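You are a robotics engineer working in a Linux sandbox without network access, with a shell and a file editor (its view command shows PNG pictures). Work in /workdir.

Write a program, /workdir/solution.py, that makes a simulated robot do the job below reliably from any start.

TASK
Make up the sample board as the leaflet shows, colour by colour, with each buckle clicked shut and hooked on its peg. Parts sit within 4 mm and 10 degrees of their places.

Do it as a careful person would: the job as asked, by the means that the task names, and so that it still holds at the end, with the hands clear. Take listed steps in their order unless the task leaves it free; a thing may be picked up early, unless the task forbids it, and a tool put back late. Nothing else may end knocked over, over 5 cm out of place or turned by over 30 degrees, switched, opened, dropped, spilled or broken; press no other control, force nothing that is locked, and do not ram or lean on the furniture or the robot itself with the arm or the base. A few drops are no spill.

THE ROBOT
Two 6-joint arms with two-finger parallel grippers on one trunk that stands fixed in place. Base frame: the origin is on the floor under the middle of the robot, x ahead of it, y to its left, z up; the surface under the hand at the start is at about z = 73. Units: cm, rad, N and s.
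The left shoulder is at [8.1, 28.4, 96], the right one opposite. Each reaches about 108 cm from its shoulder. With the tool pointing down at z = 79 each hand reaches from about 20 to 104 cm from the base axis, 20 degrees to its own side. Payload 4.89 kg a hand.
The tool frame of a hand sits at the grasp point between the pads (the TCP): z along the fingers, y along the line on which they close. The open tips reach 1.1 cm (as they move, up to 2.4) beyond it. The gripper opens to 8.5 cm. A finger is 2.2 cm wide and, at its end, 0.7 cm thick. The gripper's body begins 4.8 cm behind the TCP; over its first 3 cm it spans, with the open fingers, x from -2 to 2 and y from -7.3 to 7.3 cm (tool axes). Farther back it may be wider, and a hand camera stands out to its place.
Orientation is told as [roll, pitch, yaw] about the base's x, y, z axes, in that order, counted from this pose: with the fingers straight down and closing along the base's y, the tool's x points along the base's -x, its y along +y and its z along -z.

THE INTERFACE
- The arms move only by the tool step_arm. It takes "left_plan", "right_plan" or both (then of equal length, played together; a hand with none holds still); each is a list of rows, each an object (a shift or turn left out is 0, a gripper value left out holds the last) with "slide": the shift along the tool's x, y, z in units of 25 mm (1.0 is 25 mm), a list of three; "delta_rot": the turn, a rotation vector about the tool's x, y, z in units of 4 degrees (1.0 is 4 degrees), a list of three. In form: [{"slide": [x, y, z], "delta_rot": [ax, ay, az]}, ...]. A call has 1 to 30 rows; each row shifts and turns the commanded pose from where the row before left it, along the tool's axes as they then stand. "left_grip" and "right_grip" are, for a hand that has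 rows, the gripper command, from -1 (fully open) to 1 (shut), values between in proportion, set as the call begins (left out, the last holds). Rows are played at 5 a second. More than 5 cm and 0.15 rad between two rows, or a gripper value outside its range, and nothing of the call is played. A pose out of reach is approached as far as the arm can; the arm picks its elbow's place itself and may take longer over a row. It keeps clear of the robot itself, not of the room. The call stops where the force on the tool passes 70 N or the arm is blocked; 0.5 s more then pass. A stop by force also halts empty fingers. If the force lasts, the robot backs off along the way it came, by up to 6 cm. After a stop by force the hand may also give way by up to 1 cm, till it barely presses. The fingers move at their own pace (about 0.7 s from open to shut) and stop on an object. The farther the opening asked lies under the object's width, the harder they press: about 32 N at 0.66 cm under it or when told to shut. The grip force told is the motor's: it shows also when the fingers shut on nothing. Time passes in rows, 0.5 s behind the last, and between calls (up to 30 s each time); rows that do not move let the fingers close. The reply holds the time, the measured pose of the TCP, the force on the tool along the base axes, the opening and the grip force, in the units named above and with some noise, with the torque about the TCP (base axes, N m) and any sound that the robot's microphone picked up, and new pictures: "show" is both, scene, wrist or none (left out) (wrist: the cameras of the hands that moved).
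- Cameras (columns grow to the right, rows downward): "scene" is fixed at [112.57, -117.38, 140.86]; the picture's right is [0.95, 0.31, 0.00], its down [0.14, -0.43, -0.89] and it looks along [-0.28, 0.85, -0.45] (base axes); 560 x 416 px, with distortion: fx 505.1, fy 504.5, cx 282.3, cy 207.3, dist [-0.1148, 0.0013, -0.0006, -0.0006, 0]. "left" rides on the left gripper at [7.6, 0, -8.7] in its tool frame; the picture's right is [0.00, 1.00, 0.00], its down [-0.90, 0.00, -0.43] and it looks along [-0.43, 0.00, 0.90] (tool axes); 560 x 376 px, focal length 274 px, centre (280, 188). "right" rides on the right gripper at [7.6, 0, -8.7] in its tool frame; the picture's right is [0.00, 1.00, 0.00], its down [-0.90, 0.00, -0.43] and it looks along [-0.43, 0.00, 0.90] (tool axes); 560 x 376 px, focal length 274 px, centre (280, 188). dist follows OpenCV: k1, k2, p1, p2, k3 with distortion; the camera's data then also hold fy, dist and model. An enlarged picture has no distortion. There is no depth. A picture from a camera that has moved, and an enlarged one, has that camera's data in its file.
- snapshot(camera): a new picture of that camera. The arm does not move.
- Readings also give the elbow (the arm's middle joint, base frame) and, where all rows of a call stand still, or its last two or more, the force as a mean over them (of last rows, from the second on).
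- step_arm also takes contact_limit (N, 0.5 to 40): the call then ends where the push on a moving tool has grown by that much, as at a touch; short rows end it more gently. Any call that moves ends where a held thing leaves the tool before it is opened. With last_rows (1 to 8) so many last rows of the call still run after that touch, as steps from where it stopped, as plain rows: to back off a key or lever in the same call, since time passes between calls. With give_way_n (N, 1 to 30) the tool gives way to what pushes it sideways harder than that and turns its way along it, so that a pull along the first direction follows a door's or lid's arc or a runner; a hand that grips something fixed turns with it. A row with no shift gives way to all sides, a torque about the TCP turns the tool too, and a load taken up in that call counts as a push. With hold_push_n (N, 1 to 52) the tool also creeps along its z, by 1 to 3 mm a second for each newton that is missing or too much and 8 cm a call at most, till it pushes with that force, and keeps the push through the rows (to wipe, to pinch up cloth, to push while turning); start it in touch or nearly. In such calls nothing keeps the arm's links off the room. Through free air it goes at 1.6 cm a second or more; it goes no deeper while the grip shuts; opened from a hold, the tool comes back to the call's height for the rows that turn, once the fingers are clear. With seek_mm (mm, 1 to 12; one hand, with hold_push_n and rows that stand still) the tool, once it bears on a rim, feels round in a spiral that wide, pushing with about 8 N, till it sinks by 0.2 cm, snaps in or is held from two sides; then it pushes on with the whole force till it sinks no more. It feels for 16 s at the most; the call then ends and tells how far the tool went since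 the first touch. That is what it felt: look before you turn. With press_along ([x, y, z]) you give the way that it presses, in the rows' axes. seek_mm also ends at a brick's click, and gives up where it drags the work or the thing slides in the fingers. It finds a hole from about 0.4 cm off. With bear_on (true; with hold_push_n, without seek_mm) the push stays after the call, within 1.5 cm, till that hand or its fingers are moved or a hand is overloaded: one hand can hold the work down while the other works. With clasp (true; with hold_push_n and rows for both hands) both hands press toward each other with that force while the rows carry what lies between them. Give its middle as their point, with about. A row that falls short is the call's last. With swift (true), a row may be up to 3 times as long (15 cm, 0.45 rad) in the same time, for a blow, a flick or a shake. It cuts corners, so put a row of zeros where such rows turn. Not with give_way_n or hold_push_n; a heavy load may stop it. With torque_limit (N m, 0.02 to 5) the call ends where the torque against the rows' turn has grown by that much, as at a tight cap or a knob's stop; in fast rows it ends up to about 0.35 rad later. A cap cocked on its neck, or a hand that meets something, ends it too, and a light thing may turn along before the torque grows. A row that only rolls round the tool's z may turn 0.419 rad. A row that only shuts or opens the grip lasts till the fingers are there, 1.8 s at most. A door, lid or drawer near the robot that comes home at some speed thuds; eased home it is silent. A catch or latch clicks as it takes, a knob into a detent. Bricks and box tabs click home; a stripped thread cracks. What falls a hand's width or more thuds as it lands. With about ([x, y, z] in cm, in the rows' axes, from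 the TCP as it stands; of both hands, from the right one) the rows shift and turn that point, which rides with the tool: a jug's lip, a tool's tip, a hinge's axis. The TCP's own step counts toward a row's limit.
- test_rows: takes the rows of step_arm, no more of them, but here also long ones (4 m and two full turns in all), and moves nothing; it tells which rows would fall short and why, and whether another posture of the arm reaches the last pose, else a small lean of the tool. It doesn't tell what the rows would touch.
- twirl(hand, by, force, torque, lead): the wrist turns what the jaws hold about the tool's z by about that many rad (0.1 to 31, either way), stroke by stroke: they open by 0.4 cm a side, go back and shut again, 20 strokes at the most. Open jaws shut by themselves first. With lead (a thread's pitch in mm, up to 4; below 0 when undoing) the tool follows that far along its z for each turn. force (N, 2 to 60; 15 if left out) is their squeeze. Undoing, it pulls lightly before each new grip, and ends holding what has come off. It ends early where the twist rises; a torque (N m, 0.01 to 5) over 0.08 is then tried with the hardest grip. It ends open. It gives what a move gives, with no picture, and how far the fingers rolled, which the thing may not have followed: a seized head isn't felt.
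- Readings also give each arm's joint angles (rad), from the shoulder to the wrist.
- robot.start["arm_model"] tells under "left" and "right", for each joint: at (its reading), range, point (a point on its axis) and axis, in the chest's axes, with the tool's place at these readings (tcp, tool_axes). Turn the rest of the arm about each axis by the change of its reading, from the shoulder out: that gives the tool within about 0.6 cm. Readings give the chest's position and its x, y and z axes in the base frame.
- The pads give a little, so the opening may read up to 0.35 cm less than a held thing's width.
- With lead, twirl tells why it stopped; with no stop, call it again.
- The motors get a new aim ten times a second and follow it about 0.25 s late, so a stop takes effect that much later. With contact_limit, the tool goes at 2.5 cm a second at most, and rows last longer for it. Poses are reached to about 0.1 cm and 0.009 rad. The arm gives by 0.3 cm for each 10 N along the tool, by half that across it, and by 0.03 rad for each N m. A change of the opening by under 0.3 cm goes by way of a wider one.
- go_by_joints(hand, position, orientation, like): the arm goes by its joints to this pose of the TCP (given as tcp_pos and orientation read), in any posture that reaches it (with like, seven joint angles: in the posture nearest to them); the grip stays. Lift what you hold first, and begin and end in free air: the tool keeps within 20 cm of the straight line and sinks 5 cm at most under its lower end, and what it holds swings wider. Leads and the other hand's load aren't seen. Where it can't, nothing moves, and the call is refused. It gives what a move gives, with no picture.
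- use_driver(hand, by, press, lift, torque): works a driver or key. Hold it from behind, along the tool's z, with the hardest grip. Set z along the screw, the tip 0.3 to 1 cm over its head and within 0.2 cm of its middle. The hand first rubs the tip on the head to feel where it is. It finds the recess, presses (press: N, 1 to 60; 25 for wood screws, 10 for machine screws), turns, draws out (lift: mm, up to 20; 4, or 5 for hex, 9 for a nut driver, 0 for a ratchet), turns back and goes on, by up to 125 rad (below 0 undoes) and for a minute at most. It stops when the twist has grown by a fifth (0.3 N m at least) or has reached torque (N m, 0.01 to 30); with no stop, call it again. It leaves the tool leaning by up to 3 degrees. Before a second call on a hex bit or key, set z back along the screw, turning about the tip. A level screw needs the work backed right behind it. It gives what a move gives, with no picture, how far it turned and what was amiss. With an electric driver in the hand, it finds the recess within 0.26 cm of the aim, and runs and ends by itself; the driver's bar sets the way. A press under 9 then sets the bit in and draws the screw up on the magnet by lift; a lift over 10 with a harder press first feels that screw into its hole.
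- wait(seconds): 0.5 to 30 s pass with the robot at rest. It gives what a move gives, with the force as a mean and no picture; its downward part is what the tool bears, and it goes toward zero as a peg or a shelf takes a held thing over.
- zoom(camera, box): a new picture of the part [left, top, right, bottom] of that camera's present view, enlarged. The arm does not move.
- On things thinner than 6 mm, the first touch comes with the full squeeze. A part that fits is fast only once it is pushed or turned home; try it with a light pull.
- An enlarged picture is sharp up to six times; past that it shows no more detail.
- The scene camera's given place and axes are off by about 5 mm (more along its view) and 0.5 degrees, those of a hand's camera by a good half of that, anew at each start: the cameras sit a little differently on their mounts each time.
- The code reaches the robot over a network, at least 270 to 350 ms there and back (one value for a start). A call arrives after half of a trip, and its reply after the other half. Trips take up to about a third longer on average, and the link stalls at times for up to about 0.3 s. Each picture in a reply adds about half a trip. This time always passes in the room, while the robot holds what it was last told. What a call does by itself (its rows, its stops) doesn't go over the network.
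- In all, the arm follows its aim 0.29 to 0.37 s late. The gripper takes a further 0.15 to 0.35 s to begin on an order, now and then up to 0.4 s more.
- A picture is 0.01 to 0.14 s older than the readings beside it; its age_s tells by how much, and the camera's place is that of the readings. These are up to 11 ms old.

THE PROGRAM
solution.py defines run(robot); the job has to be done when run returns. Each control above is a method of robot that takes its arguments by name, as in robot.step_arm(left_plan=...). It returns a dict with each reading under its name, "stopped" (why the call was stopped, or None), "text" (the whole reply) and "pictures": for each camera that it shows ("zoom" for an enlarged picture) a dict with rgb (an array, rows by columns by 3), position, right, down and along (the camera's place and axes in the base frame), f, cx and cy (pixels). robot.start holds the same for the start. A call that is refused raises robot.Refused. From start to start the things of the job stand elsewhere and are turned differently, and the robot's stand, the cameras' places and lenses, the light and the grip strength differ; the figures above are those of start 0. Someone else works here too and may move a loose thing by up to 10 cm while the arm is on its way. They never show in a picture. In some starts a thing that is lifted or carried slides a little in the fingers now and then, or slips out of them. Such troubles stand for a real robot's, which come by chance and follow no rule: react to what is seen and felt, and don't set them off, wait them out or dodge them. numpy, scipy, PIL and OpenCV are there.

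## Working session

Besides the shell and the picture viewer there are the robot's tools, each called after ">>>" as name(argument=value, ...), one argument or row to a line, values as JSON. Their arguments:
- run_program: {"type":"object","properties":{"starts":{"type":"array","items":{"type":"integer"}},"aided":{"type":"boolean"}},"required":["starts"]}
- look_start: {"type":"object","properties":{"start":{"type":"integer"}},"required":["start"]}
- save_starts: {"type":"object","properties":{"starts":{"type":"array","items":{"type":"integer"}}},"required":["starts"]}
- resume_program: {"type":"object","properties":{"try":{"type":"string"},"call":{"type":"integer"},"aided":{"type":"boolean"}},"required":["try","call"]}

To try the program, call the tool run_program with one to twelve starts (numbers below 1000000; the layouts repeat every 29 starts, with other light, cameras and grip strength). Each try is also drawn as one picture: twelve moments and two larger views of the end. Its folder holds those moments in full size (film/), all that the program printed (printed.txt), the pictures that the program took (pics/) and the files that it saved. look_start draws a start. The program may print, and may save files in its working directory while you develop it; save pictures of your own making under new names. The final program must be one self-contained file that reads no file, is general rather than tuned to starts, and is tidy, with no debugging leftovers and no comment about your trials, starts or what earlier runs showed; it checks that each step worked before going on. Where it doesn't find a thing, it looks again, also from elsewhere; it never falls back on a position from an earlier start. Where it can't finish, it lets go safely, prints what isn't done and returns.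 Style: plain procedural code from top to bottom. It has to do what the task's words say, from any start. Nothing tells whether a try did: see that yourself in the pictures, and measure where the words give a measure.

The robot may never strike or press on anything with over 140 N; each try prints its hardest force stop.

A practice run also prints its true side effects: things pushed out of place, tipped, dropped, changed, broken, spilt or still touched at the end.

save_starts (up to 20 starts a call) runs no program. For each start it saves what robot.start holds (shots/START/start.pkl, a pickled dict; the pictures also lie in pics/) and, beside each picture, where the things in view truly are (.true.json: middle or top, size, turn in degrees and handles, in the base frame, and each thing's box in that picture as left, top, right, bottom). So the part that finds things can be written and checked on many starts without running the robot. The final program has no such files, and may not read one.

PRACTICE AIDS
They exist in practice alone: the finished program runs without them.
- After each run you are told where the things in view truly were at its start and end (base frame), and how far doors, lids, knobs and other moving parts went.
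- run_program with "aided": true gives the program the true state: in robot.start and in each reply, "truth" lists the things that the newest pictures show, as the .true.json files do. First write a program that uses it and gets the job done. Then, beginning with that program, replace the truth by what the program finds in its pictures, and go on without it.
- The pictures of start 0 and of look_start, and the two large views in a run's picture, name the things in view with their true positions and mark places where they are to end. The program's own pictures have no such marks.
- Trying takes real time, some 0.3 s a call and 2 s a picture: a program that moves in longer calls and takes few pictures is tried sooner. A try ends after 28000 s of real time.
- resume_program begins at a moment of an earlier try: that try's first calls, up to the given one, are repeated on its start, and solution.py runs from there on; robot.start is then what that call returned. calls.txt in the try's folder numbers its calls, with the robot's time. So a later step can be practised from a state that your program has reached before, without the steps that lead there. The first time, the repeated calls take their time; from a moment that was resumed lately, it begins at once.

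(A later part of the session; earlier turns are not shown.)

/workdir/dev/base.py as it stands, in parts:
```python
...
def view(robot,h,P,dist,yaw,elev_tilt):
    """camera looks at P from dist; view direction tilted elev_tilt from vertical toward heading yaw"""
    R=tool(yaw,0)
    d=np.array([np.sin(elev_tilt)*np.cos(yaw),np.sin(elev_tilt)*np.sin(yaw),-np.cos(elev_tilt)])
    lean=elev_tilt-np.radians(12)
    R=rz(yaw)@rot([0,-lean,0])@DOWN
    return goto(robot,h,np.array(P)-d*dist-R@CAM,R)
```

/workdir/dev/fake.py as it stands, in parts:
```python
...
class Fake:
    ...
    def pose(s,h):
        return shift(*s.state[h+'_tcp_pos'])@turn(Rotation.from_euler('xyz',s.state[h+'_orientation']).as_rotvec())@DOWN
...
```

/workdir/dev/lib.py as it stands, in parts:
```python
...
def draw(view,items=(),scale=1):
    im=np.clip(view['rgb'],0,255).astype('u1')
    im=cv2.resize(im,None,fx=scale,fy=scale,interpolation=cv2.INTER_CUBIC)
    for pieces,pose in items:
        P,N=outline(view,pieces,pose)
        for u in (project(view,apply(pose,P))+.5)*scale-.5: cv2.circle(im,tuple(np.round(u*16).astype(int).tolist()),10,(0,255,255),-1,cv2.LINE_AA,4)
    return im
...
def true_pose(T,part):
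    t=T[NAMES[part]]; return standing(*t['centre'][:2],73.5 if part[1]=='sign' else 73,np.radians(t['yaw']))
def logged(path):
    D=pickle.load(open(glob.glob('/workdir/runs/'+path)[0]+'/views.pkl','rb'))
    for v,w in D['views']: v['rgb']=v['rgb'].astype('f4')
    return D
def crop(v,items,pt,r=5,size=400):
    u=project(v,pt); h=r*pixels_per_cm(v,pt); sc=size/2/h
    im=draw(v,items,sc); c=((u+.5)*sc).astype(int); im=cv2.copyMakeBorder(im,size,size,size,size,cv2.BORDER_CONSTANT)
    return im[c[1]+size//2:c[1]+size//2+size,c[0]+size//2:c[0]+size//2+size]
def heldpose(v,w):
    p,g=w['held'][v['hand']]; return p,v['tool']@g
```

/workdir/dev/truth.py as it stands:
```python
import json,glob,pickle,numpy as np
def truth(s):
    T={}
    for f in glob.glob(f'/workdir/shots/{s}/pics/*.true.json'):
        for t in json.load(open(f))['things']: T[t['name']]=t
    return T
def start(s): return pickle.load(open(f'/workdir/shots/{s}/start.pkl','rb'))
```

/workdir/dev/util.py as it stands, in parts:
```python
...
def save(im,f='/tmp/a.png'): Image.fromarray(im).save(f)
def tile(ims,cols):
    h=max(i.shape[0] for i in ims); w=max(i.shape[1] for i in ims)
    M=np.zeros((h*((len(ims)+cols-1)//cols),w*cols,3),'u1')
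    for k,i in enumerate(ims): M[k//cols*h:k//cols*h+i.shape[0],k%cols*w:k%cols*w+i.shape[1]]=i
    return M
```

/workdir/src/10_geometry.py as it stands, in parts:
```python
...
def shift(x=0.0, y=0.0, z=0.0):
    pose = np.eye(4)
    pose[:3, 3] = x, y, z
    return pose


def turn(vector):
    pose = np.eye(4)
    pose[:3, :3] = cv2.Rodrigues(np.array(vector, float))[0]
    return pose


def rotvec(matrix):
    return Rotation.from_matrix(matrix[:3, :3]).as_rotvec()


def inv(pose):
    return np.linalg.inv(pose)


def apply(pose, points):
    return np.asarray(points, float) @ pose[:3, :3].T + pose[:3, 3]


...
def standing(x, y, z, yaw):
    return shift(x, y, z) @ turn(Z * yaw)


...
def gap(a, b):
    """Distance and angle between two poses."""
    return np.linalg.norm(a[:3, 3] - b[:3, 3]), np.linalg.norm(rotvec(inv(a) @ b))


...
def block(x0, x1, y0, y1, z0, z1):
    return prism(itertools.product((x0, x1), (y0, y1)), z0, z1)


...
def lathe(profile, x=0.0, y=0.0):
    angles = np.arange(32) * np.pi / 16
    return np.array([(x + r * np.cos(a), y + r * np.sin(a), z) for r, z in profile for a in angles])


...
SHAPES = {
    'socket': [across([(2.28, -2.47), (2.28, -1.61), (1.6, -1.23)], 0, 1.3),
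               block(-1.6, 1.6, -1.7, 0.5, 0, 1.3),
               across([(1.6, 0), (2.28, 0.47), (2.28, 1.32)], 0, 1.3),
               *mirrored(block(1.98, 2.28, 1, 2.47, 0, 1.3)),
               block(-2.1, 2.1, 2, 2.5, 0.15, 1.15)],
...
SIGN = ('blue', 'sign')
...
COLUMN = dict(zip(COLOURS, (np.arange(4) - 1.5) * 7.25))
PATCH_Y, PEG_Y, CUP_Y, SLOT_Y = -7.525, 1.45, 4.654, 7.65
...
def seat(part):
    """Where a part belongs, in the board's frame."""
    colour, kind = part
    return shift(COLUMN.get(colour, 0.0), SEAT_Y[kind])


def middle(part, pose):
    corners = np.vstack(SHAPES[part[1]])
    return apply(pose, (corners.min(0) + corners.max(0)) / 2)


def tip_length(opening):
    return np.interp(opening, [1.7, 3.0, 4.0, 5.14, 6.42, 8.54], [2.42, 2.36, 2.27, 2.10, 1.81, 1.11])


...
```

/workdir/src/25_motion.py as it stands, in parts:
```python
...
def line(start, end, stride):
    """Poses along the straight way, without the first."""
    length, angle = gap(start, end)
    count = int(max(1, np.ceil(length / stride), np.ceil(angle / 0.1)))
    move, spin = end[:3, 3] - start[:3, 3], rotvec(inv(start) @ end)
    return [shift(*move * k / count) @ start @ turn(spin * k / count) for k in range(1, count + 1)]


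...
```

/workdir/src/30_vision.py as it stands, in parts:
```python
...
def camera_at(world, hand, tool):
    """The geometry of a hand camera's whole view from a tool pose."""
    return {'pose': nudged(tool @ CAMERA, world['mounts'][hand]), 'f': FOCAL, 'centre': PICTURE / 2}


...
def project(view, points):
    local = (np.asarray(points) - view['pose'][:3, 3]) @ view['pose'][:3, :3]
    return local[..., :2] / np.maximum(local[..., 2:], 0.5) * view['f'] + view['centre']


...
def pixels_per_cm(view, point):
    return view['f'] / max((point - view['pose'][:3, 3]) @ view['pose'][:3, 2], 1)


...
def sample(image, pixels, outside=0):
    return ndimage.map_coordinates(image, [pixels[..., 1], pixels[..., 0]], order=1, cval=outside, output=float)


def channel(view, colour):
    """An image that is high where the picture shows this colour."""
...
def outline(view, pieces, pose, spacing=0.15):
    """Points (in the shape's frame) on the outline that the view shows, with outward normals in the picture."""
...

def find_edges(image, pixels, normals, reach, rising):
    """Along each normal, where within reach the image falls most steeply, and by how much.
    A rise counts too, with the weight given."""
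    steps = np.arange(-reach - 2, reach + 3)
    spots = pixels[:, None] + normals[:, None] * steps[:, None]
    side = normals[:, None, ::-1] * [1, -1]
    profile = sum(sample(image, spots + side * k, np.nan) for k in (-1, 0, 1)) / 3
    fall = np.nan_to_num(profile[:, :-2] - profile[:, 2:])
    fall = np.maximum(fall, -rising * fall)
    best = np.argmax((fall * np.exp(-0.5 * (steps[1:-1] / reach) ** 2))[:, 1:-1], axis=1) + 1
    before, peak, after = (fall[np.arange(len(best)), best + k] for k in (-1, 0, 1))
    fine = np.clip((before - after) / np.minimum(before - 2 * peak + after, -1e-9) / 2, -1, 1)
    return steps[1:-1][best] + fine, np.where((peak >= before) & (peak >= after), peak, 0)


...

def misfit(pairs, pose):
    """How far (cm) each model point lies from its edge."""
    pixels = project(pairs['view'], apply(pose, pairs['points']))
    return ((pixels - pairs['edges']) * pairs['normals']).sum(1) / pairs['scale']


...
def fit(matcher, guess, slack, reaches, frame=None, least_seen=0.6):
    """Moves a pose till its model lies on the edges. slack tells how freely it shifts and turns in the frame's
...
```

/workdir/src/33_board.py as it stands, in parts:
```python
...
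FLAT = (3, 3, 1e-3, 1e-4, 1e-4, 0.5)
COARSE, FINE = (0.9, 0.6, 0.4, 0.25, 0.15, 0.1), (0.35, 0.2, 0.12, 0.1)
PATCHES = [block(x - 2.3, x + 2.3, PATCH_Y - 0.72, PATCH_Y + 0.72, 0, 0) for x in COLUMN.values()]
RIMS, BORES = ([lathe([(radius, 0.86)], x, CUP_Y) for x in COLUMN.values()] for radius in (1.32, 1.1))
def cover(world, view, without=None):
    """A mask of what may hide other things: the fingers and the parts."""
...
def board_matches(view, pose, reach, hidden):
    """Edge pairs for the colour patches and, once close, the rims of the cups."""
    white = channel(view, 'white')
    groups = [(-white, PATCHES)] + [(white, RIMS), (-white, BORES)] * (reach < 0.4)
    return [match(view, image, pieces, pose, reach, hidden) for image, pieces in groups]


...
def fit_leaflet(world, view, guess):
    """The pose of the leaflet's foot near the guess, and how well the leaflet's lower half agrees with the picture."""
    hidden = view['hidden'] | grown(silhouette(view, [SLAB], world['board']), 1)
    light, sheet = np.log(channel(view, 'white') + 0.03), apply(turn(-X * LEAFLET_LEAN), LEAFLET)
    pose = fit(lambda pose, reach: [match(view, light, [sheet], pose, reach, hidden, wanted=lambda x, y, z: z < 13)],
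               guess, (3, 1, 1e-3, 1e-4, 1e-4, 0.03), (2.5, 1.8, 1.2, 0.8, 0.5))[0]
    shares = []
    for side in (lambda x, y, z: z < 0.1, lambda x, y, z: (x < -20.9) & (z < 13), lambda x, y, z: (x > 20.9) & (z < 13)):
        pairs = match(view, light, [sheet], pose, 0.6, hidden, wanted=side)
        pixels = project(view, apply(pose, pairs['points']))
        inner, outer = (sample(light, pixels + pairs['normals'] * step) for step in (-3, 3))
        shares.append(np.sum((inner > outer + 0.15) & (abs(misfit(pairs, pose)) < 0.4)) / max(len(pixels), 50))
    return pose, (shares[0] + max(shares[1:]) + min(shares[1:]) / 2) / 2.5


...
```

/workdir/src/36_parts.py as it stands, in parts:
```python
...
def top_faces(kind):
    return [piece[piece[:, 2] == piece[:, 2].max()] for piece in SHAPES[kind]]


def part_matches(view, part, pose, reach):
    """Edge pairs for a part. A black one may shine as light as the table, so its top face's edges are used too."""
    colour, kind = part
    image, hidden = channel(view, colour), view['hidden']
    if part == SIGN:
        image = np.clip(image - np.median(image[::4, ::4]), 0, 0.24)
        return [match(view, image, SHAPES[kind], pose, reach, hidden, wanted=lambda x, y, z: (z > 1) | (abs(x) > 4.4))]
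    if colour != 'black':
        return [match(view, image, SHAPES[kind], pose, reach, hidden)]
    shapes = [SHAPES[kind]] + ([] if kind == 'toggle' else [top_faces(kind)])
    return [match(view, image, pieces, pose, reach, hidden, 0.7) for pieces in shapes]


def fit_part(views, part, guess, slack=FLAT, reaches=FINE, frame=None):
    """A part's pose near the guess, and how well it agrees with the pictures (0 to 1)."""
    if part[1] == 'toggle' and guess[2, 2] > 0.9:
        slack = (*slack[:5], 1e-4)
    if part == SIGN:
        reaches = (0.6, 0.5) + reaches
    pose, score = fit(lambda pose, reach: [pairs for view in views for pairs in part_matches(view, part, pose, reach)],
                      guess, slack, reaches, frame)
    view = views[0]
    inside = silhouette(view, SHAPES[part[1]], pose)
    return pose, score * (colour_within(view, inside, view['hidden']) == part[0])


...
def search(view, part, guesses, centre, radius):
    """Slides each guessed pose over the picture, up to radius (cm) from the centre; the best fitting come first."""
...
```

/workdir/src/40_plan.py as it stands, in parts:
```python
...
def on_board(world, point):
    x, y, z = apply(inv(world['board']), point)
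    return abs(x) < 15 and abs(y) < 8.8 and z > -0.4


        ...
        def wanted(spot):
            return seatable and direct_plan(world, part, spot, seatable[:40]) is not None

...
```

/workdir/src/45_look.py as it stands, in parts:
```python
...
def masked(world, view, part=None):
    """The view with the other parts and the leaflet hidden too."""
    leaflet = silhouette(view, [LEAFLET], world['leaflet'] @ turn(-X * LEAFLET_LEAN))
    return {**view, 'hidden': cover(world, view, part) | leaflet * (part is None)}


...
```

View /tmp/a.png

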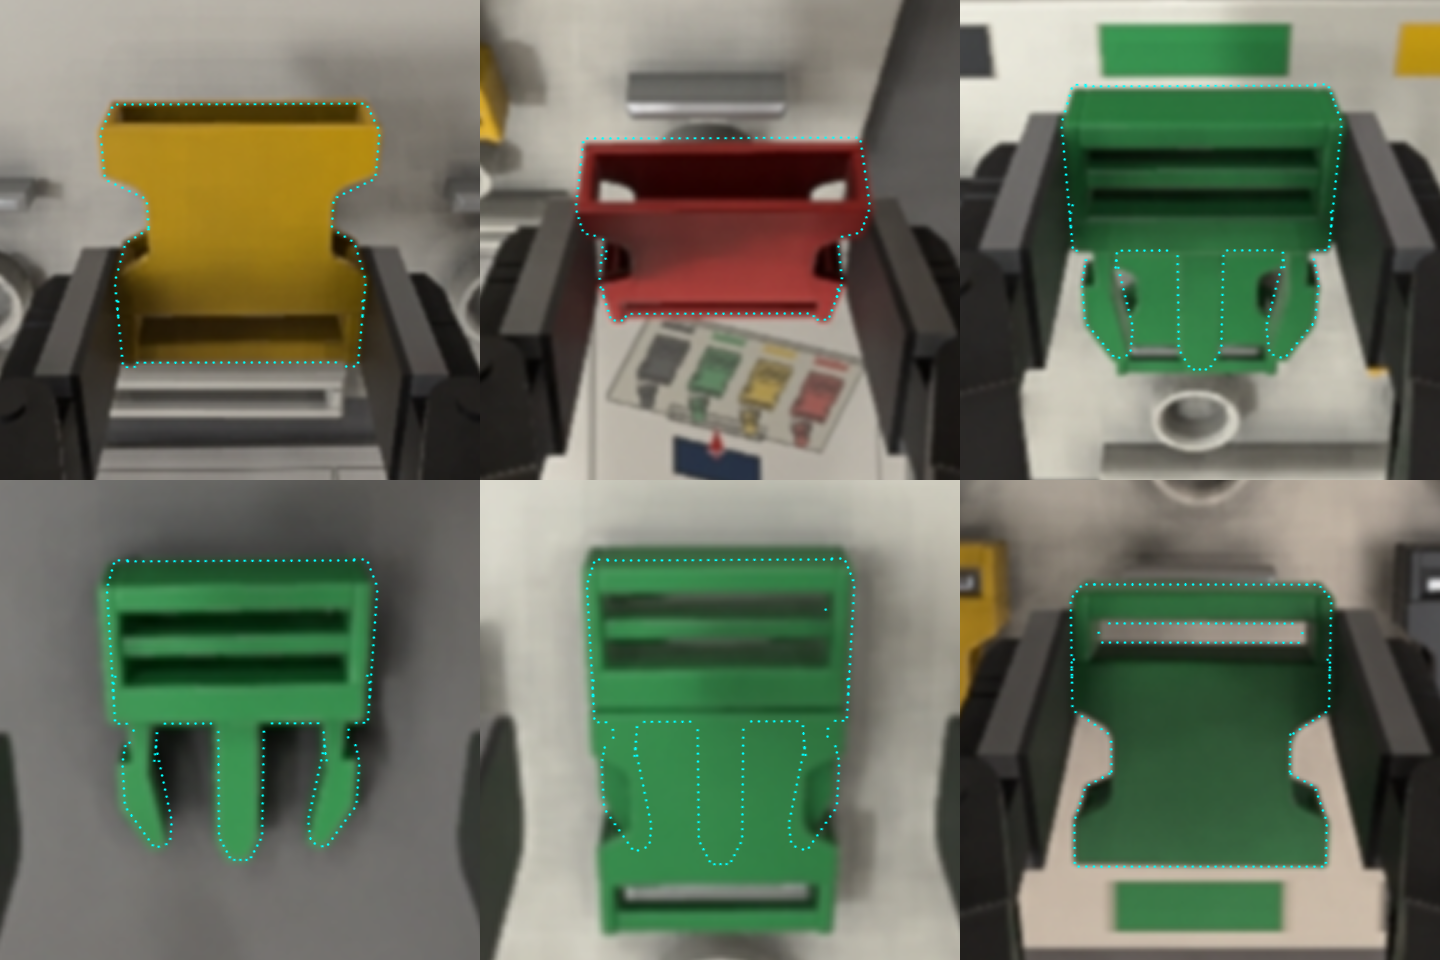

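```bash
cd /workdir; cut -c1-210 runs/014_start3/log.txt | head -14; cut -c1-210 runs/014_start3/log.txt | tail -n +83 | head -20; cat > /tmp/t.py <<'E'
import sys; sys.path.insert(0,'/workdir/dev')
from lib import *
ims=[]
D=logged('014_start3'); V=D['views']
for k in (14,22,36):
    v,w=V[k]; p,P=heldpose(v,w); ims.append(crop(v,[(SHAPES[p[1]],P)],middle(p,P),4.5,480))
for k,p in ((26,('yellow','socket')),):
    v,w=V[k]; P=w['board']@seat(p); ims.append(crop(v,[(SHAPES[p[1]],P)],middle(p,P),4.5,480))
for k in (14,36):
    v,w=V[k]; ims.append(cv2.resize(draw(v,[(PATCHES,w['board']),(RIMS,w['board']),(BORES,w['board'])],2),None,fx=.43,fy=.43,interpolation=cv2.INTER_AREA))
save(tile(ims,3))
E
OMP_NUM_THREADS=1 python3 /tmp/t.py
```

```text
  10.6 c4 v0 leaflet [79.09 67.62] 0.82
  33.2 c16 v4 cal left 0.023 [74.5  48.44] 7.0
  38.9 c19 v5 scan ['red socket', 'yellow clip', 'green socket']
  49.7 c22 v6 scan ['black clip']
  55.1 c25 v7 confirm black clip [0.79] err [0.   0.08 0.05] yaw -0 tilt 90/0
  60.0 c28 v8 scan ['red toggle']
  65.8 c31 v9 scan ['yellow toggle', 'green clip', 'green toggle', 'red clip', 'black toggle', 'black socket']
  73.3 c34 v10 confirm black socket [0.84] err [-0.12 -0.02  0.05] yaw 0 tilt 90/0
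  79.2 c37 v11 confirm black toggle [0.9] err [ 0.01 -0.02 -0.  ] yaw -0 tilt 0/0
  85.0 c40 v12 scan ['blue sign', 'yellow socket']
  85.0 c40 v12 PLAN ('yellow socket', 'left', 'cost 0.0 lean 0', False) 0.1s
  94.7 c45 v13  part yellow socket [0.52] moved [-0.05 -0.12] err [ 0.05 -0.13  0.05] yaw -0 tilt 90/0
 111.9 c54 v14  grip 0.78 0.88 slid [-0.18  0.01  0.17] [ 0.  -2.2 -0.3] err [ 0.05 -0.19 -0.13] yaw 0 tilt 90/2
 111.9 c54 v14  board [0.74] [ 0.11 -0.05] 0.08
 505.1 c276 v36  board [0.0] [0. 0.] -0.0
 516.6 c282 v38  grip 0.96 0.95 slid [-0.    0.01 -0.  ] [-0. -0. -0.] err [ 0.03 -0.34 -0.19] yaw 1 tilt 93/0
 516.6 c282 v38  board [0.8] [ 0.17 -0.01] 0.04
 531.0 c291 v38   ! stopped in row 6 (left hand): the force on the tool changed by as much as was asked; the commanded pose now lies on the row's line, as far along as the tool got [array([-0.5,  0.8,  0. ])]
 533.1 c291 v38  fit_in False [0.02 0.04 0.8 ] [-0.5  0.8  0. ]
 538.0 c295 v39  grip 0.91 0.89 slid [-0.    0.01 -0.  ] [-0. -0. -0.] err [ 0.06 -0.29 -0.19] yaw 0 tilt 93/0
 538.0 c295 v39  board [0.77] [-0.01  0.  ] -0.08
 550.9 c303 v39   ! stopped in row 7 (left hand): the force on the tool changed by as much as was asked; the commanded pose now lies on the row's line, as far along as the tool got [array([ 1. , -0.2, -0.2])]
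 553.1 c303 v39  fit_in False [0.04 0.02 0.77] [ 1.  -0.2 -0.2]
 557.9 c307 v40  grip 0.91 0.86 slid [-0.  0. -0.] [-0. -0. -0.] err [ 0.07 -0.26 -0.2 ] yaw 0 tilt 93/0
 557.9 c307 v40  board [0.76] [ 0.02 -0.01] 0.06
 570.8 c315 v40   ! stopped in row 6 (left hand): the force on the tool changed by as much as was asked; the commanded pose now lies on the row's line, as far along as the tool got [array([0.1, 0. , 0.1])]
 572.9 c315 v40  fit_in False [ 0.05 -0.03  0.8 ] [0.1 0.  0.1]
 577.6 c319 v41  grip 0.87 0.83 slid [ 0.  0. -0.] [ 0. -0. -0.] err [ 0.09 -0.3  -0.23] yaw 1 tilt 93/0
 577.6 c319 v41  board [0.75] [0.02 0.01] -0.05
 590.6 c327 v41   ! stopped in row 6 (left hand): the force on the tool changed by as much as was asked; the commanded pose now lies on the row's line, as far along as the tool got [array([-0.2, -0.5,  0.3])]
 592.6 c327 v41  fit_in False [-0.07  0.02  0.81] [-0.2 -0.5  0.3]
 597.4 c331 v42  grip 0.9 0.87 slid [ 0.  0. -0.] [-0. -0. -0.] err [ 0.09 -0.34 -0.22] yaw 1 tilt 93/0
 597.4 c331 v42  board [0.77] [-0.02 -0.01] 0.06
 610.5 c339 v42   ! stopped in row 6 (left hand): the force on the tool changed by as much as was asked; the commanded pose now lies on the row's line, as far along as the tool got [array([ 0.5, -0.6,  0.6])]
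```

View /tmp/a.png

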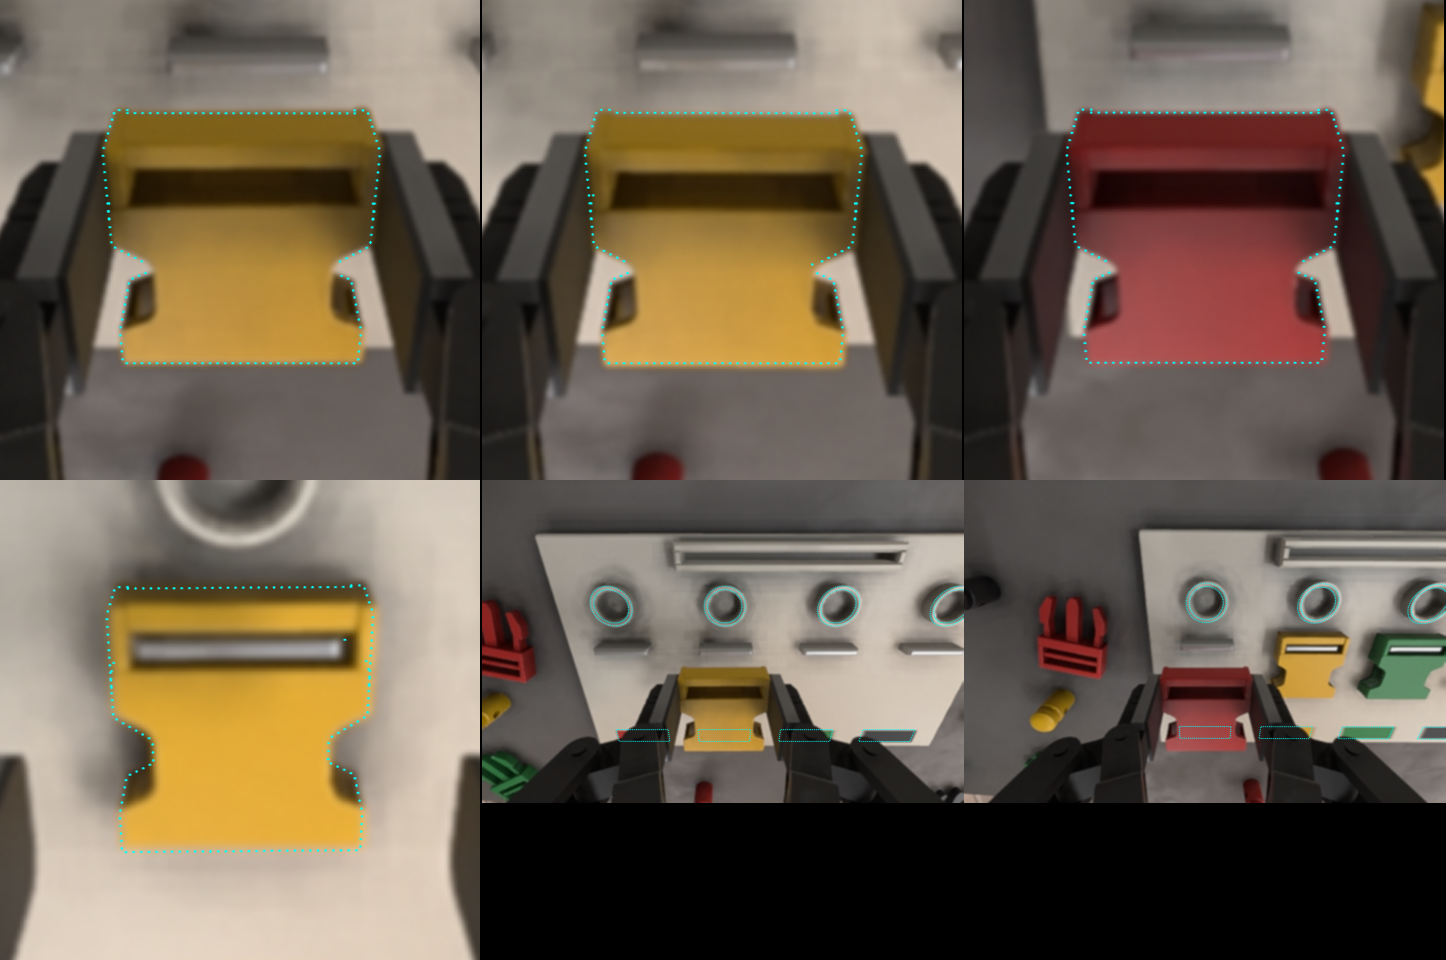

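```bash
cd /workdir; python3 - <<'E'
p='src/30_vision.py'; s=open(p).read()
i=s.index('def find_edges'); j=s.index('def misfit')
s=s[:i]+'''def profiles(image, pixels, normals, reach):
    """The image along each normal, from reach pixels inside to as far outside."""
    spots = pixels[:, None] + normals[:, None] * np.arange(-reach, reach + 1)[:, None]
    side = normals[:, None, ::-1] * [1, -1]
    return sum(sample(image, spots + side * k, np.nan) for k in (-1, 0, 1)) / 3


def falling(image):
    """An edge measure: how steeply the image falls."""
    def measure(pixels, normals, reach):
        profile = profiles(image, pixels, normals, reach + 1)
        return (profile[:, :-2] - profile[:, 2:]) / 0.025
    return measure


def contrast(view, image=None):
    """An edge measure: the picture's own contrast, favoured where the given image falls."""
    def measure(pixels, normals, reach):
        rgb = np.dstack([profiles(view['rgb'][..., k], pixels, normals, reach + 1) for k in range(3)])
        change = np.linalg.norm(rgb[:, :-2] - rgb[:, 2:], axis=2) / (rgb.mean((1, 2))[:, None] + 30) / CONTRAST
        if image is None:
            return change
        profile = profiles(image, pixels, normals, reach + 3)
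        return change * np.clip((profile[:, :-6] - profile[:, 6:]) / GATE, FLOOR, 1)
    return measure


CONTRAST, GATE, FLOOR = 0.04, 0.1, 0.1


def find_edges(measure, pixels, normals, reach):
    """Along each normal, where within reach the measure peaks, and whether that is a distinct edge."""
    steps, strength = np.arange(-reach, reach + 1), np.nan_to_num(measure(pixels, normals, reach + 1))
    best = np.argmax(strength[:, 1:-1] * np.exp(-0.5 * (steps / reach) ** 2), axis=1)
    before, peak, after = (strength[np.arange(len(best)), best + k] for k in range(3))
    fine = np.clip((before - after) / np.minimum(before - 2 * peak + after, -1e-9) / 2, -1, 1)
    return steps[best] + fine, peak >= np.maximum(1, np.maximum(before, after))


def match(view, measure, pieces, pose, reach, hidden, wanted=lambda x, y, z: True):
    """Pairs points on a shape's outline with edges in the picture, up to reach (cm) away."""
    points, normals = outline(view, pieces, pose)
    pixels, scale = project(view, apply(pose, points)), pixels_per_cm(view, pose[:3, 3])
    seen = (sample(hidden, pixels, 1) < 0.1) & wanted(*points.T)
    offsets, found = find_edges(measure, pixels[seen], normals[seen], int(max(2, reach * scale)))
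    noise = 0.015 + 0.5 / scale
    return {'view': view, 'points': points[seen], 'normals': normals[seen], 'scale': scale, 'noise': noise,
            'edges': pixels[seen] + normals[seen] * offsets[:, None], 'found': found,
            'spread': max(noise, reach / 3), 'unseen': np.sum(~seen)}


'''+s[j:]
open(p,'w').write(s)
p='src/33_board.py'; s=open(p).read()
s=s.replace("match(view, image, pieces, pose, reach, hidden) for image","match(view, falling(image), pieces, pose, reach, hidden) for image")
s=s.replace("match(view, light, [sheet]","match(view, falling(light), [sheet]")
open(p,'w').write(s)
p='src/36_parts.py'; s=open(p).read()
i=s.index('def part_matches'); j=s.index('def fit_part')
s=s[:i]+'''TOPS = True


def part_matches(view, part, pose, reach):
    """Edge pairs for a part's outline and top face. A black part may shine as light as the table."""
    colour, kind = part
    image, hidden = channel(view, colour), view['hidden']
    if part == SIGN:
        image = np.clip(image - np.median(image[::4, ::4]), 0, 0.24)
        return [match(view, falling(image) if reach > 0.3 else contrast(view, image), SHAPES[kind], pose, reach, hidden,
                      lambda x, y, z: (z > 1) | (abs(x) > 4.4))]
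    if colour != 'black' and reach > 0.3:
        return [match(view, falling(image), SHAPES[kind], pose, reach, hidden)]
    groups = [(contrast(view, None if colour == 'black' else image), SHAPES[kind])]
    groups += [(contrast(view), top_faces(kind))] * (kind != 'toggle' and (TOPS or colour == 'black'))
    return [match(view, measure, pieces, pose, reach, hidden) for measure, pieces in groups]


'''+s[j:]
open(p,'w').write(s)
E
cat > dev/evalfit.py <<'E'
import sys,re; sys.path.insert(0,'/workdir/dev')
from lib import *
import lib
C=[]
for run in ('014_start0','014_start3'):
    D=logged(run); V=D['views']; s=int(run.split('start')[1]); T=truth(s); first=True
    for l in open(f'/workdir/runs/{run}/log.txt'):
        m=re.search(r' v(\d+) +(part|grip|confirm) (\w+) (\w+)?',l)
        if not m: continue
        v,w=V[int(m[1])]
        if m[2]=='grip':
            p,P=heldpose(v,w)
            if (p,'h') in [(c[1],c[4]) for c in C if c[5]==run] or (p==('black','socket') and s==0): continue
            C.append((masked(w,v,p),p,P,m[1],'h',run))
        else:
            p=(m[3],m[4]); P=true_pose(T,p); k='t'
            if on_board(w,w['parts'][p][:3,3]): P=w['board']@seat(p); k='s'
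            if gap(P,w['parts'][p])[0]>1.5 or (k=='s' and p==('black','socket') and s==0): continue
            C.append((masked(w,v,p),p,P,m[1],k,run))
def flip(p,P): 
    m=middle(p,np.eye(4)); return P@shift(*m[:2])@turn(Z*np.pi)@shift(*-m[:2])
def ev(show):
    E={'h':[],'t':[],'s':[]}
    for v,p,P,n,k,run in C:
        if k=='h':
            pads=v['tool']@shift(z=tip_length(4.6)-.8)
            t=fit_part([v],p,P,(0.01,0.02,0.01,0.002,0.002,0.004),FINE,pads)[1]
            q,sc=fit_part([v],p,P,(0.5,0.02,0.5,0.005,0.15,0.01),COARSE[1:],pads)
        else:
            q,sc=fit_part([v],p,P@shift(.1,-.1),FLAT,COARSE[2:]); t=max(fit_part([v],p,flip(p,P)@shift(0,y),FLAT,COARSE[1:])[1] for y in (0,1,-1)) if p[1]!='toggle' else 0
        e=inv(P)@q; E[k].append(np.r_[e[:3,3],np.degrees(rotvec(e))[[0,2]],sc,t])
        if show: print(run[-2:],n,k,*p,E[k][-1].round(2))
    for k in E: print(k,'rms',np.sqrt(np.mean(np.square(E[k]),0)).round(2),'minscore',np.min(E[k],0)[5].round(2))
if __name__=='__main__':
    for a in sys.argv[1:]:
        exec(a,vars(lib)); print(a); ev('show' in a)
E
OMP_NUM_THREADS=1 python3 dev/evalfit.py "TOPS=False" "TOPS=True;show=1"
```

```text
TOPS=False
numpy/_core/fromnumeric.py:3860: RuntimeWarning: Mean of empty slice.
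  return _methods._mean(a, axis=axis, dtype=dtype,
numpy/_core/_methods.py:144: RuntimeWarning: invalid value encountered in scalar divide
  ret = ret.dtype.type(ret / rcount)
Traceback (most recent call last):
  File "/workdir/dev/evalfit.py", line 36, in <module>
    exec(a,vars(lib)); print(a); ev('show' in a)
                                 ~~^^^^^^^^^^^^^
  File "/workdir/dev/evalfit.py", line 33, in ev
    for k in E: print(k,'rms',np.sqrt(np.mean(np.square(E[k]),0)).round(2),'minscore',np.min(E[k],0)[5].round(2))
                                                                                      ~~~~~~^^^^^^^^
ValueError: zero-size array to reduction operation minimum which has no identity
```

```bash
cd /workdir; sed -i 's/(part|grip|confirm) (\\w+) (\\w+)?/(part|grip|confirm) (\\w+)? ?(\\w+)?/' dev/evalfit.py; OMP_NUM_THREADS=1 python3 dev/evalfit.py "TOPS=False" "TOPS=True;show=1"
```

```text
TOPS=False
h rms [0.06 0.04 0.13 1.27 0.12 0.83 0.65] minscore 0.48
t rms [0.05 0.06 0.   0.   0.32 0.8  0.49] minscore 0.62
s rms [0.04 0.06 0.   0.   0.21 0.84 0.57] minscore 0.67
TOPS=True;show=1
t0 10 t black clip [-0.04 -0.03  0.    0.    0.41  0.75  0.27]
t0 13 t black toggle [ 0.03  0.06  0.   -0.    0.    0.87  0.  ]
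t0 19 t black socket [-0.07 -0.03  0.   -0.   -0.56  0.88  0.59]
t0 21 t yellow socket [ 0.06 -0.07  0.    0.   -0.27  0.73  0.52]
t0 22 h yellow socket [ 0.01 -0.04 -0.01  1.81  0.06  0.8   0.72]
t0 23 s yellow socket [-0.03 -0.05  0.    0.   -0.14  0.91  0.53]
t0 24 t black socket [-0.04  0.    0.    0.   -0.62  0.93  0.7 ]
t0 27 t red socket [-0.03 -0.01  0.    0.   -0.01  0.61  0.45]
t0 28 h red socket [-0.   -0.01  0.08 -0.21 -0.08  0.9   0.61]
t0 30 s red socket [-0.06 -0.09  0.    0.   -0.03  0.72  0.51]
t0 31 t green socket [-0.01 -0.    0.    0.    0.04  0.84  0.46]
t0 32 h green socket [-0.   -0.01  0.01 -0.71  0.02  0.76  0.6 ]
t0 33 s green socket [-0.08 -0.04  0.    0.   -0.22  0.76  0.55]
t0 34 t green clip [0.01 0.07 0.   0.   0.31 0.84 0.26]
t0 35 h green clip [-0.   -0.09  0.2  -1.84  0.07  0.55  0.41]
t3 7 t black clip [ 0.02  0.07  0.   -0.   -0.17  0.77  0.27]
t3 10 t black socket [-0.12 -0.03  0.   -0.    0.51  0.84  0.52]
t3 11 t black toggle [ 0.01  0.01  0.   -0.    0.    0.88  0.  ]
t3 13 t yellow socket [ 0.06 -0.11  0.   -0.    0.28  0.73  0.51]
t3 14 h yellow socket [ 0.01  0.07  0.07 -0.1   0.43  0.9   0.8 ]
t3 26 s yellow socket [ 0.03  0.08  0.   -0.   -0.32  0.92  0.42]
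t3 27 t black socket [-0.02 -0.09  0.    0.    0.48  0.76  0.48]
t3 28 h black socket [ 0.02  0.04 -0.34  2.64  0.13  0.91  0.59]
t3 29 s black socket [ 0.02 -0.05  0.    0.    0.27  0.77  0.56]
t3 30 t green socket [ 0.07 -0.1   0.   -0.   -0.13  0.73  0.56]
t3 31 h green socket [ 0.01  0.02  0.03 -1.09 -0.13  0.82  0.66]
t3 32 s green socket [ 0.   -0.04  0.    0.   -0.    0.7   0.55]
t3 33 t red socket [-0.05  0.02  0.   -0.    0.2   0.7   0.52]
t3 34 h red socket [-0.06  0.    0.07 -0.1   0.08  0.74  0.65]
h rms [0.02 0.04 0.15 1.39 0.17 0.81 0.64] minscore 0.55
t rms [0.05 0.06 0.   0.   0.33 0.8  0.45] minscore 0.61
s rms [0.04 0.06 0.   0.   0.2  0.8  0.52] minscore 0.7
```

```bash
cd /workdir; cat > /tmp/t.py <<'E'
import sys; sys.path.insert(0,'/workdir/dev')
from lib import *
import lib
for run,ks,k0 in (('014_start0',(22,23,25,26,28,30,32,33,35),9),('014_start3',(14,26,28,29,31,32,36,38),5)):
  D=logged(run); V=D['views']; B=V[k0][1]['board']; print(V[k0][1]['mounts'])
  for k in ks:
    v,w=V[k]; hid=cover(w,v); out=[]
    for x in COLUMN.values():
        R,Bo=[lathe([(r,0.86)],x,CUP_Y) for r in (1.32,1.1)]; wh=channel(v,'white')
        q,sc=fit(lambda p,r:[match(v,falling(wh),[R],p,r,hid),match(v,falling(-wh),[Bo],p,r,hid)],B,(1,1,1e-3,1e-4,1e-4,1e-4),FINE,None,.5)
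        P=[block(x-2.3,x+2.3,PATCH_Y-.72,PATCH_Y+.72,0,0)]
        q2,sc2=fit(lambda p,r:[match(v,falling(-wh),P,p,r,hid)],B,(1,1,1e-3,1e-4,1e-4,1e-4),FINE,None,.8)
        out.append(('%5.2f %5.2f'%tuple((inv(B)@q)[:2,3]) if sc>.4 else ' '*11)+'/'+('%5.2f %5.2f'%tuple((inv(B)@q2)[:2,3]) if sc2>.6 else ' '*11))
    print(k,v['hand'][0],apply(inv(B),v['pose'][:3,3]).round(0),'|'.join(out))
E
OMP_NUM_THREADS=1 python3 /tmp/t.py
```

```text
{'left': array([-0.032, -0.247, -0.573,  0.003, -0.002,  0.003]), 'right': array([-0.201,  0.196, -0.338, -0.001,  0.   ,  0.003])}
22 l [-4. -7. 16.] -0.03 -0.03/-0.01 -0.06|           / 0.03 -0.06| 0.08 -0.00/ 0.02 -0.05| 0.09  0.01/-0.02 -0.05
23 l [-4. -7. 16.] -0.01 -0.04/-0.01 -0.08| 0.04 -0.01/ 0.04 -0.07| 0.09 -0.02/ 0.03 -0.07| 0.09 -0.02/-0.01 -0.07
25 r [11.  7. 17.]            /           |-0.13 -0.03/           |-0.08 -0.04/           |-0.02 -0.07/           
26 r [11.  7. 17.]            /           |-0.16 -0.05/           |-0.11 -0.05/           |-0.04 -0.08/-0.06 -0.12
28 r [-11. -13.  11.]            / 0.02 -0.03| 0.15  0.05/ 0.11 -0.04| 0.19  0.05/           |           /           
30 r [-11. -13.  11.]  0.08 -0.02/ 0.01 -0.05| 0.13  0.03/ 0.11 -0.06| 0.17  0.03/           |           /           
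32 r [  4. -14.  10.] -0.10  0.04/           |-0.10  0.07/-0.10 -0.03|           /-0.09 -0.03| 0.01  0.03/ 0.01 -0.04
33 r [  4. -14.  10.] -0.10  0.10/           |-0.09  0.12/-0.08 -0.01|-0.01  0.12/-0.06 -0.03| 0.07  0.08/ 0.04 -0.04
35 r [  4. -15.  16.]            /-0.10  0.06|           /-0.04  0.08|-0.04  0.12/-0.04  0.07|           / 0.01  0.08
{'left': array([-0.074, -0.331, -0.043,  0.001,  0.003, -0.002]), 'right': array([0., 0., 0., 0., 0., 0.])}
14 l [-4.  9. 15.]  0.02 -0.06/           | 0.08 -0.06/           | 0.13 -0.05/           | 0.13 -0.04/           
26 l [-4.  9. 16.]  0.04  0.03/           | 0.08  0.01/ 0.06 -0.03| 0.12  0.01/           | 0.16  0.00/           
28 l [11. -2. 19.]            /           |-0.05 -0.05/           |-0.05 -0.05/           |-0.01 -0.01/           
29 l [11. -1. 19.]            /           |-0.05 -0.09/           |-0.03 -0.08/           |-0.01 -0.09/           
31 l [ 3.  5. 18.] -0.06 -0.04/           |-0.02 -0.03/           | 0.03 -0.05/-0.02 -0.11| 0.06 -0.06/           
32 l [ 4.  3. 19.] -0.03 -0.02/           |-0.00 -0.02/           | 0.03 -0.03/-0.04 -0.05| 0.07 -0.04/           
36 l [-11.   9.  16.]  0.13  0.03/           | 0.17  0.03/           | 0.17  0.01/           |           /           
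38 l [-11.   9.  16.]  0.14  0.01/           | 0.18  0.02/           | 0.20  0.03/           |           /           
```

```bash
cd /workdir; cat > /tmp/t.py <<'E'
import sys; sys.path.insert(0,'/workdir/dev')
from lib import *
import lib
from scipy.optimize import least_squares
for run,ks,k0 in (('014_start0',(1,2,3,4,5,6,7,8,22,23,25,26,28,30,32,33),9),('014_start3',(1,2,3,4,14,26,28,29,31,32,36,37,38),5)):
  D=logged(run); V=D['views']; B=V[k0][1]['board']; M=V[k0][1]['mounts']
  def model(g):
    sp,py,cy,ch,pw,ph,ro,ri,bz=g; xs=(np.arange(4)-1.5)*sp
    return [np.array([block(x-pw,x+pw,py-ph,py+ph,bz,bz) for x in xs]),np.array([lathe([(ro,ch+bz)],x,cy) for x in xs]),np.array([lathe([(ri,ch+bz)],x,cy) for x in xs])]
  g0=np.array([7.25,PATCH_Y,CUP_Y,.86,2.3,.72,1.32,1.1,0]); x=np.r_[g0,0,0,0,M['left'],M['right']]
  def setup(x):
    P=B@standing(x[9],x[10],0,x[11]); w={'mounts':{'left':x[12:18],'right':x[18:24]}}
    for k in ks: v=V[k][0]; v['pose']=camera_at(w,v['hand'],v['tool'])['pose']
    return P
  for it,reach in enumerate((.3,.2,.12,.1)):
    P=setup(x); G=model(x[:9]); ms=[]
    for k in ks:
        v,w=V[k]; wh=channel(v,'white'); hid=cover(w,v)
        for gi,(im,pcs) in enumerate(zip((-wh,wh,-wh),G)):
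            m=match(v,falling(im),list(pcs),P,reach,hid); f=m['found']
            m={**m,**{a:m[a][f] for a in('points','normals','edges')}}
            if len(m['points'])<5: continue
            col=np.argmin(abs(m['points'][:,:1]-(np.arange(4)-1.5)*x[0]),1); c=np.c_[(col-1.5)*x[0],0*col+x[1 if gi==0 else 2]]
            rel=(m['points'][:,:2]-c)/([x[4],x[5]] if gi==0 else x[5+gi]); ms.append((m,gi,col,rel))
    def res(y):
        P=setup(y); r=[]
        for m,gi,col,rel in ms:
            xy=np.c_[(col-1.5)*y[0],0*col+y[1 if gi==0 else 2]]+rel*([y[4],y[5]] if gi==0 else y[5+gi])
            r.append(misfit({**m,'points':np.c_[xy,0*col+y[8]+y[3]*(gi>0)]},P))
        return np.concatenate(r+[[10*(y[1]+y[2]-(PATCH_Y+CUP_Y)*7.2/7.25)],.01*y[12:]])
    o=least_squares(res,x,loss='cauchy',f_scale=.03); x=o.x
  print(run,'sp,py,cy,ch,pw,ph,ro,ri,bz',x[:9],x[9:12],x[12:],np.median(abs(o.fun)))
  pickle.dump((B@standing(x[9],x[10],0,x[11]),{'left':x[12:18],'right':x[18:24]}),open(f'/tmp/{run}.pkl','wb'))
  from util import ortho
  if run[-1]=='3':
    P=setup(x); ims=[]
    for k in (14,1):
      v=V[k][0]; ppc=70
      xs=np.arange(-8,8,1/ppc); ys=np.arange(9,0.5,-1/ppc); G=np.stack(np.meshgrid(xs,ys,1.2),-1)[:,:,0]
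      uv=project(v,apply(P,G)).astype('f4'); im=np.clip(cv2.remap(v['rgb'],uv[...,0],uv[...,1],cv2.INTER_CUBIC),0,255).astype('u1')
      for a in np.arange(-8,8,1): cv2.line(im,(int((a+8)*ppc),0),(int((a+8)*ppc),12),(0,255,255)); cv2.putText(im,'%d'%a,(int((a+8)*ppc)+2,22),0,.4,(255,0,0))
      for a in (7.6-.35,7.6+.35,1.44): cv2.line(im,(300,int((9-a)*ppc)),(500,int((9-a)*ppc)),(0,255,255))
      for a in (-6.15,6.15): cv2.line(im,(int((a+8)*ppc),50),(int((a+8)*ppc),150),(0,255,255))
      ims.append(im)
    save(tile(ims,1))
E
OMP_NUM_THREADS=1 python3 /tmp/t.py
```

```text
014_start0 sp,py,cy,ch,pw,ph,ro,ri,bz [ 7.201 -7.472  4.621  0.855  2.28   0.714  1.343  1.069  0.018] [ 0.006 -0.016  0.   ] [-0.05  -0.169 -0.386  0.007 -0.001  0.003 -0.241  0.16  -0.144 -0.001  0.002  0.002] 0.010626040934044347
014_start3 sp,py,cy,ch,pw,ph,ro,ri,bz [ 7.204 -7.477  4.626  0.886  2.276  0.708  1.341  1.076 -0.006] [ 0.002 -0.003 -0.003] [-0.099 -0.305  0.141  0.003  0.003  0.001  0.     0.     0.     0.     0.     0.   ] 0.013113181293924324
```

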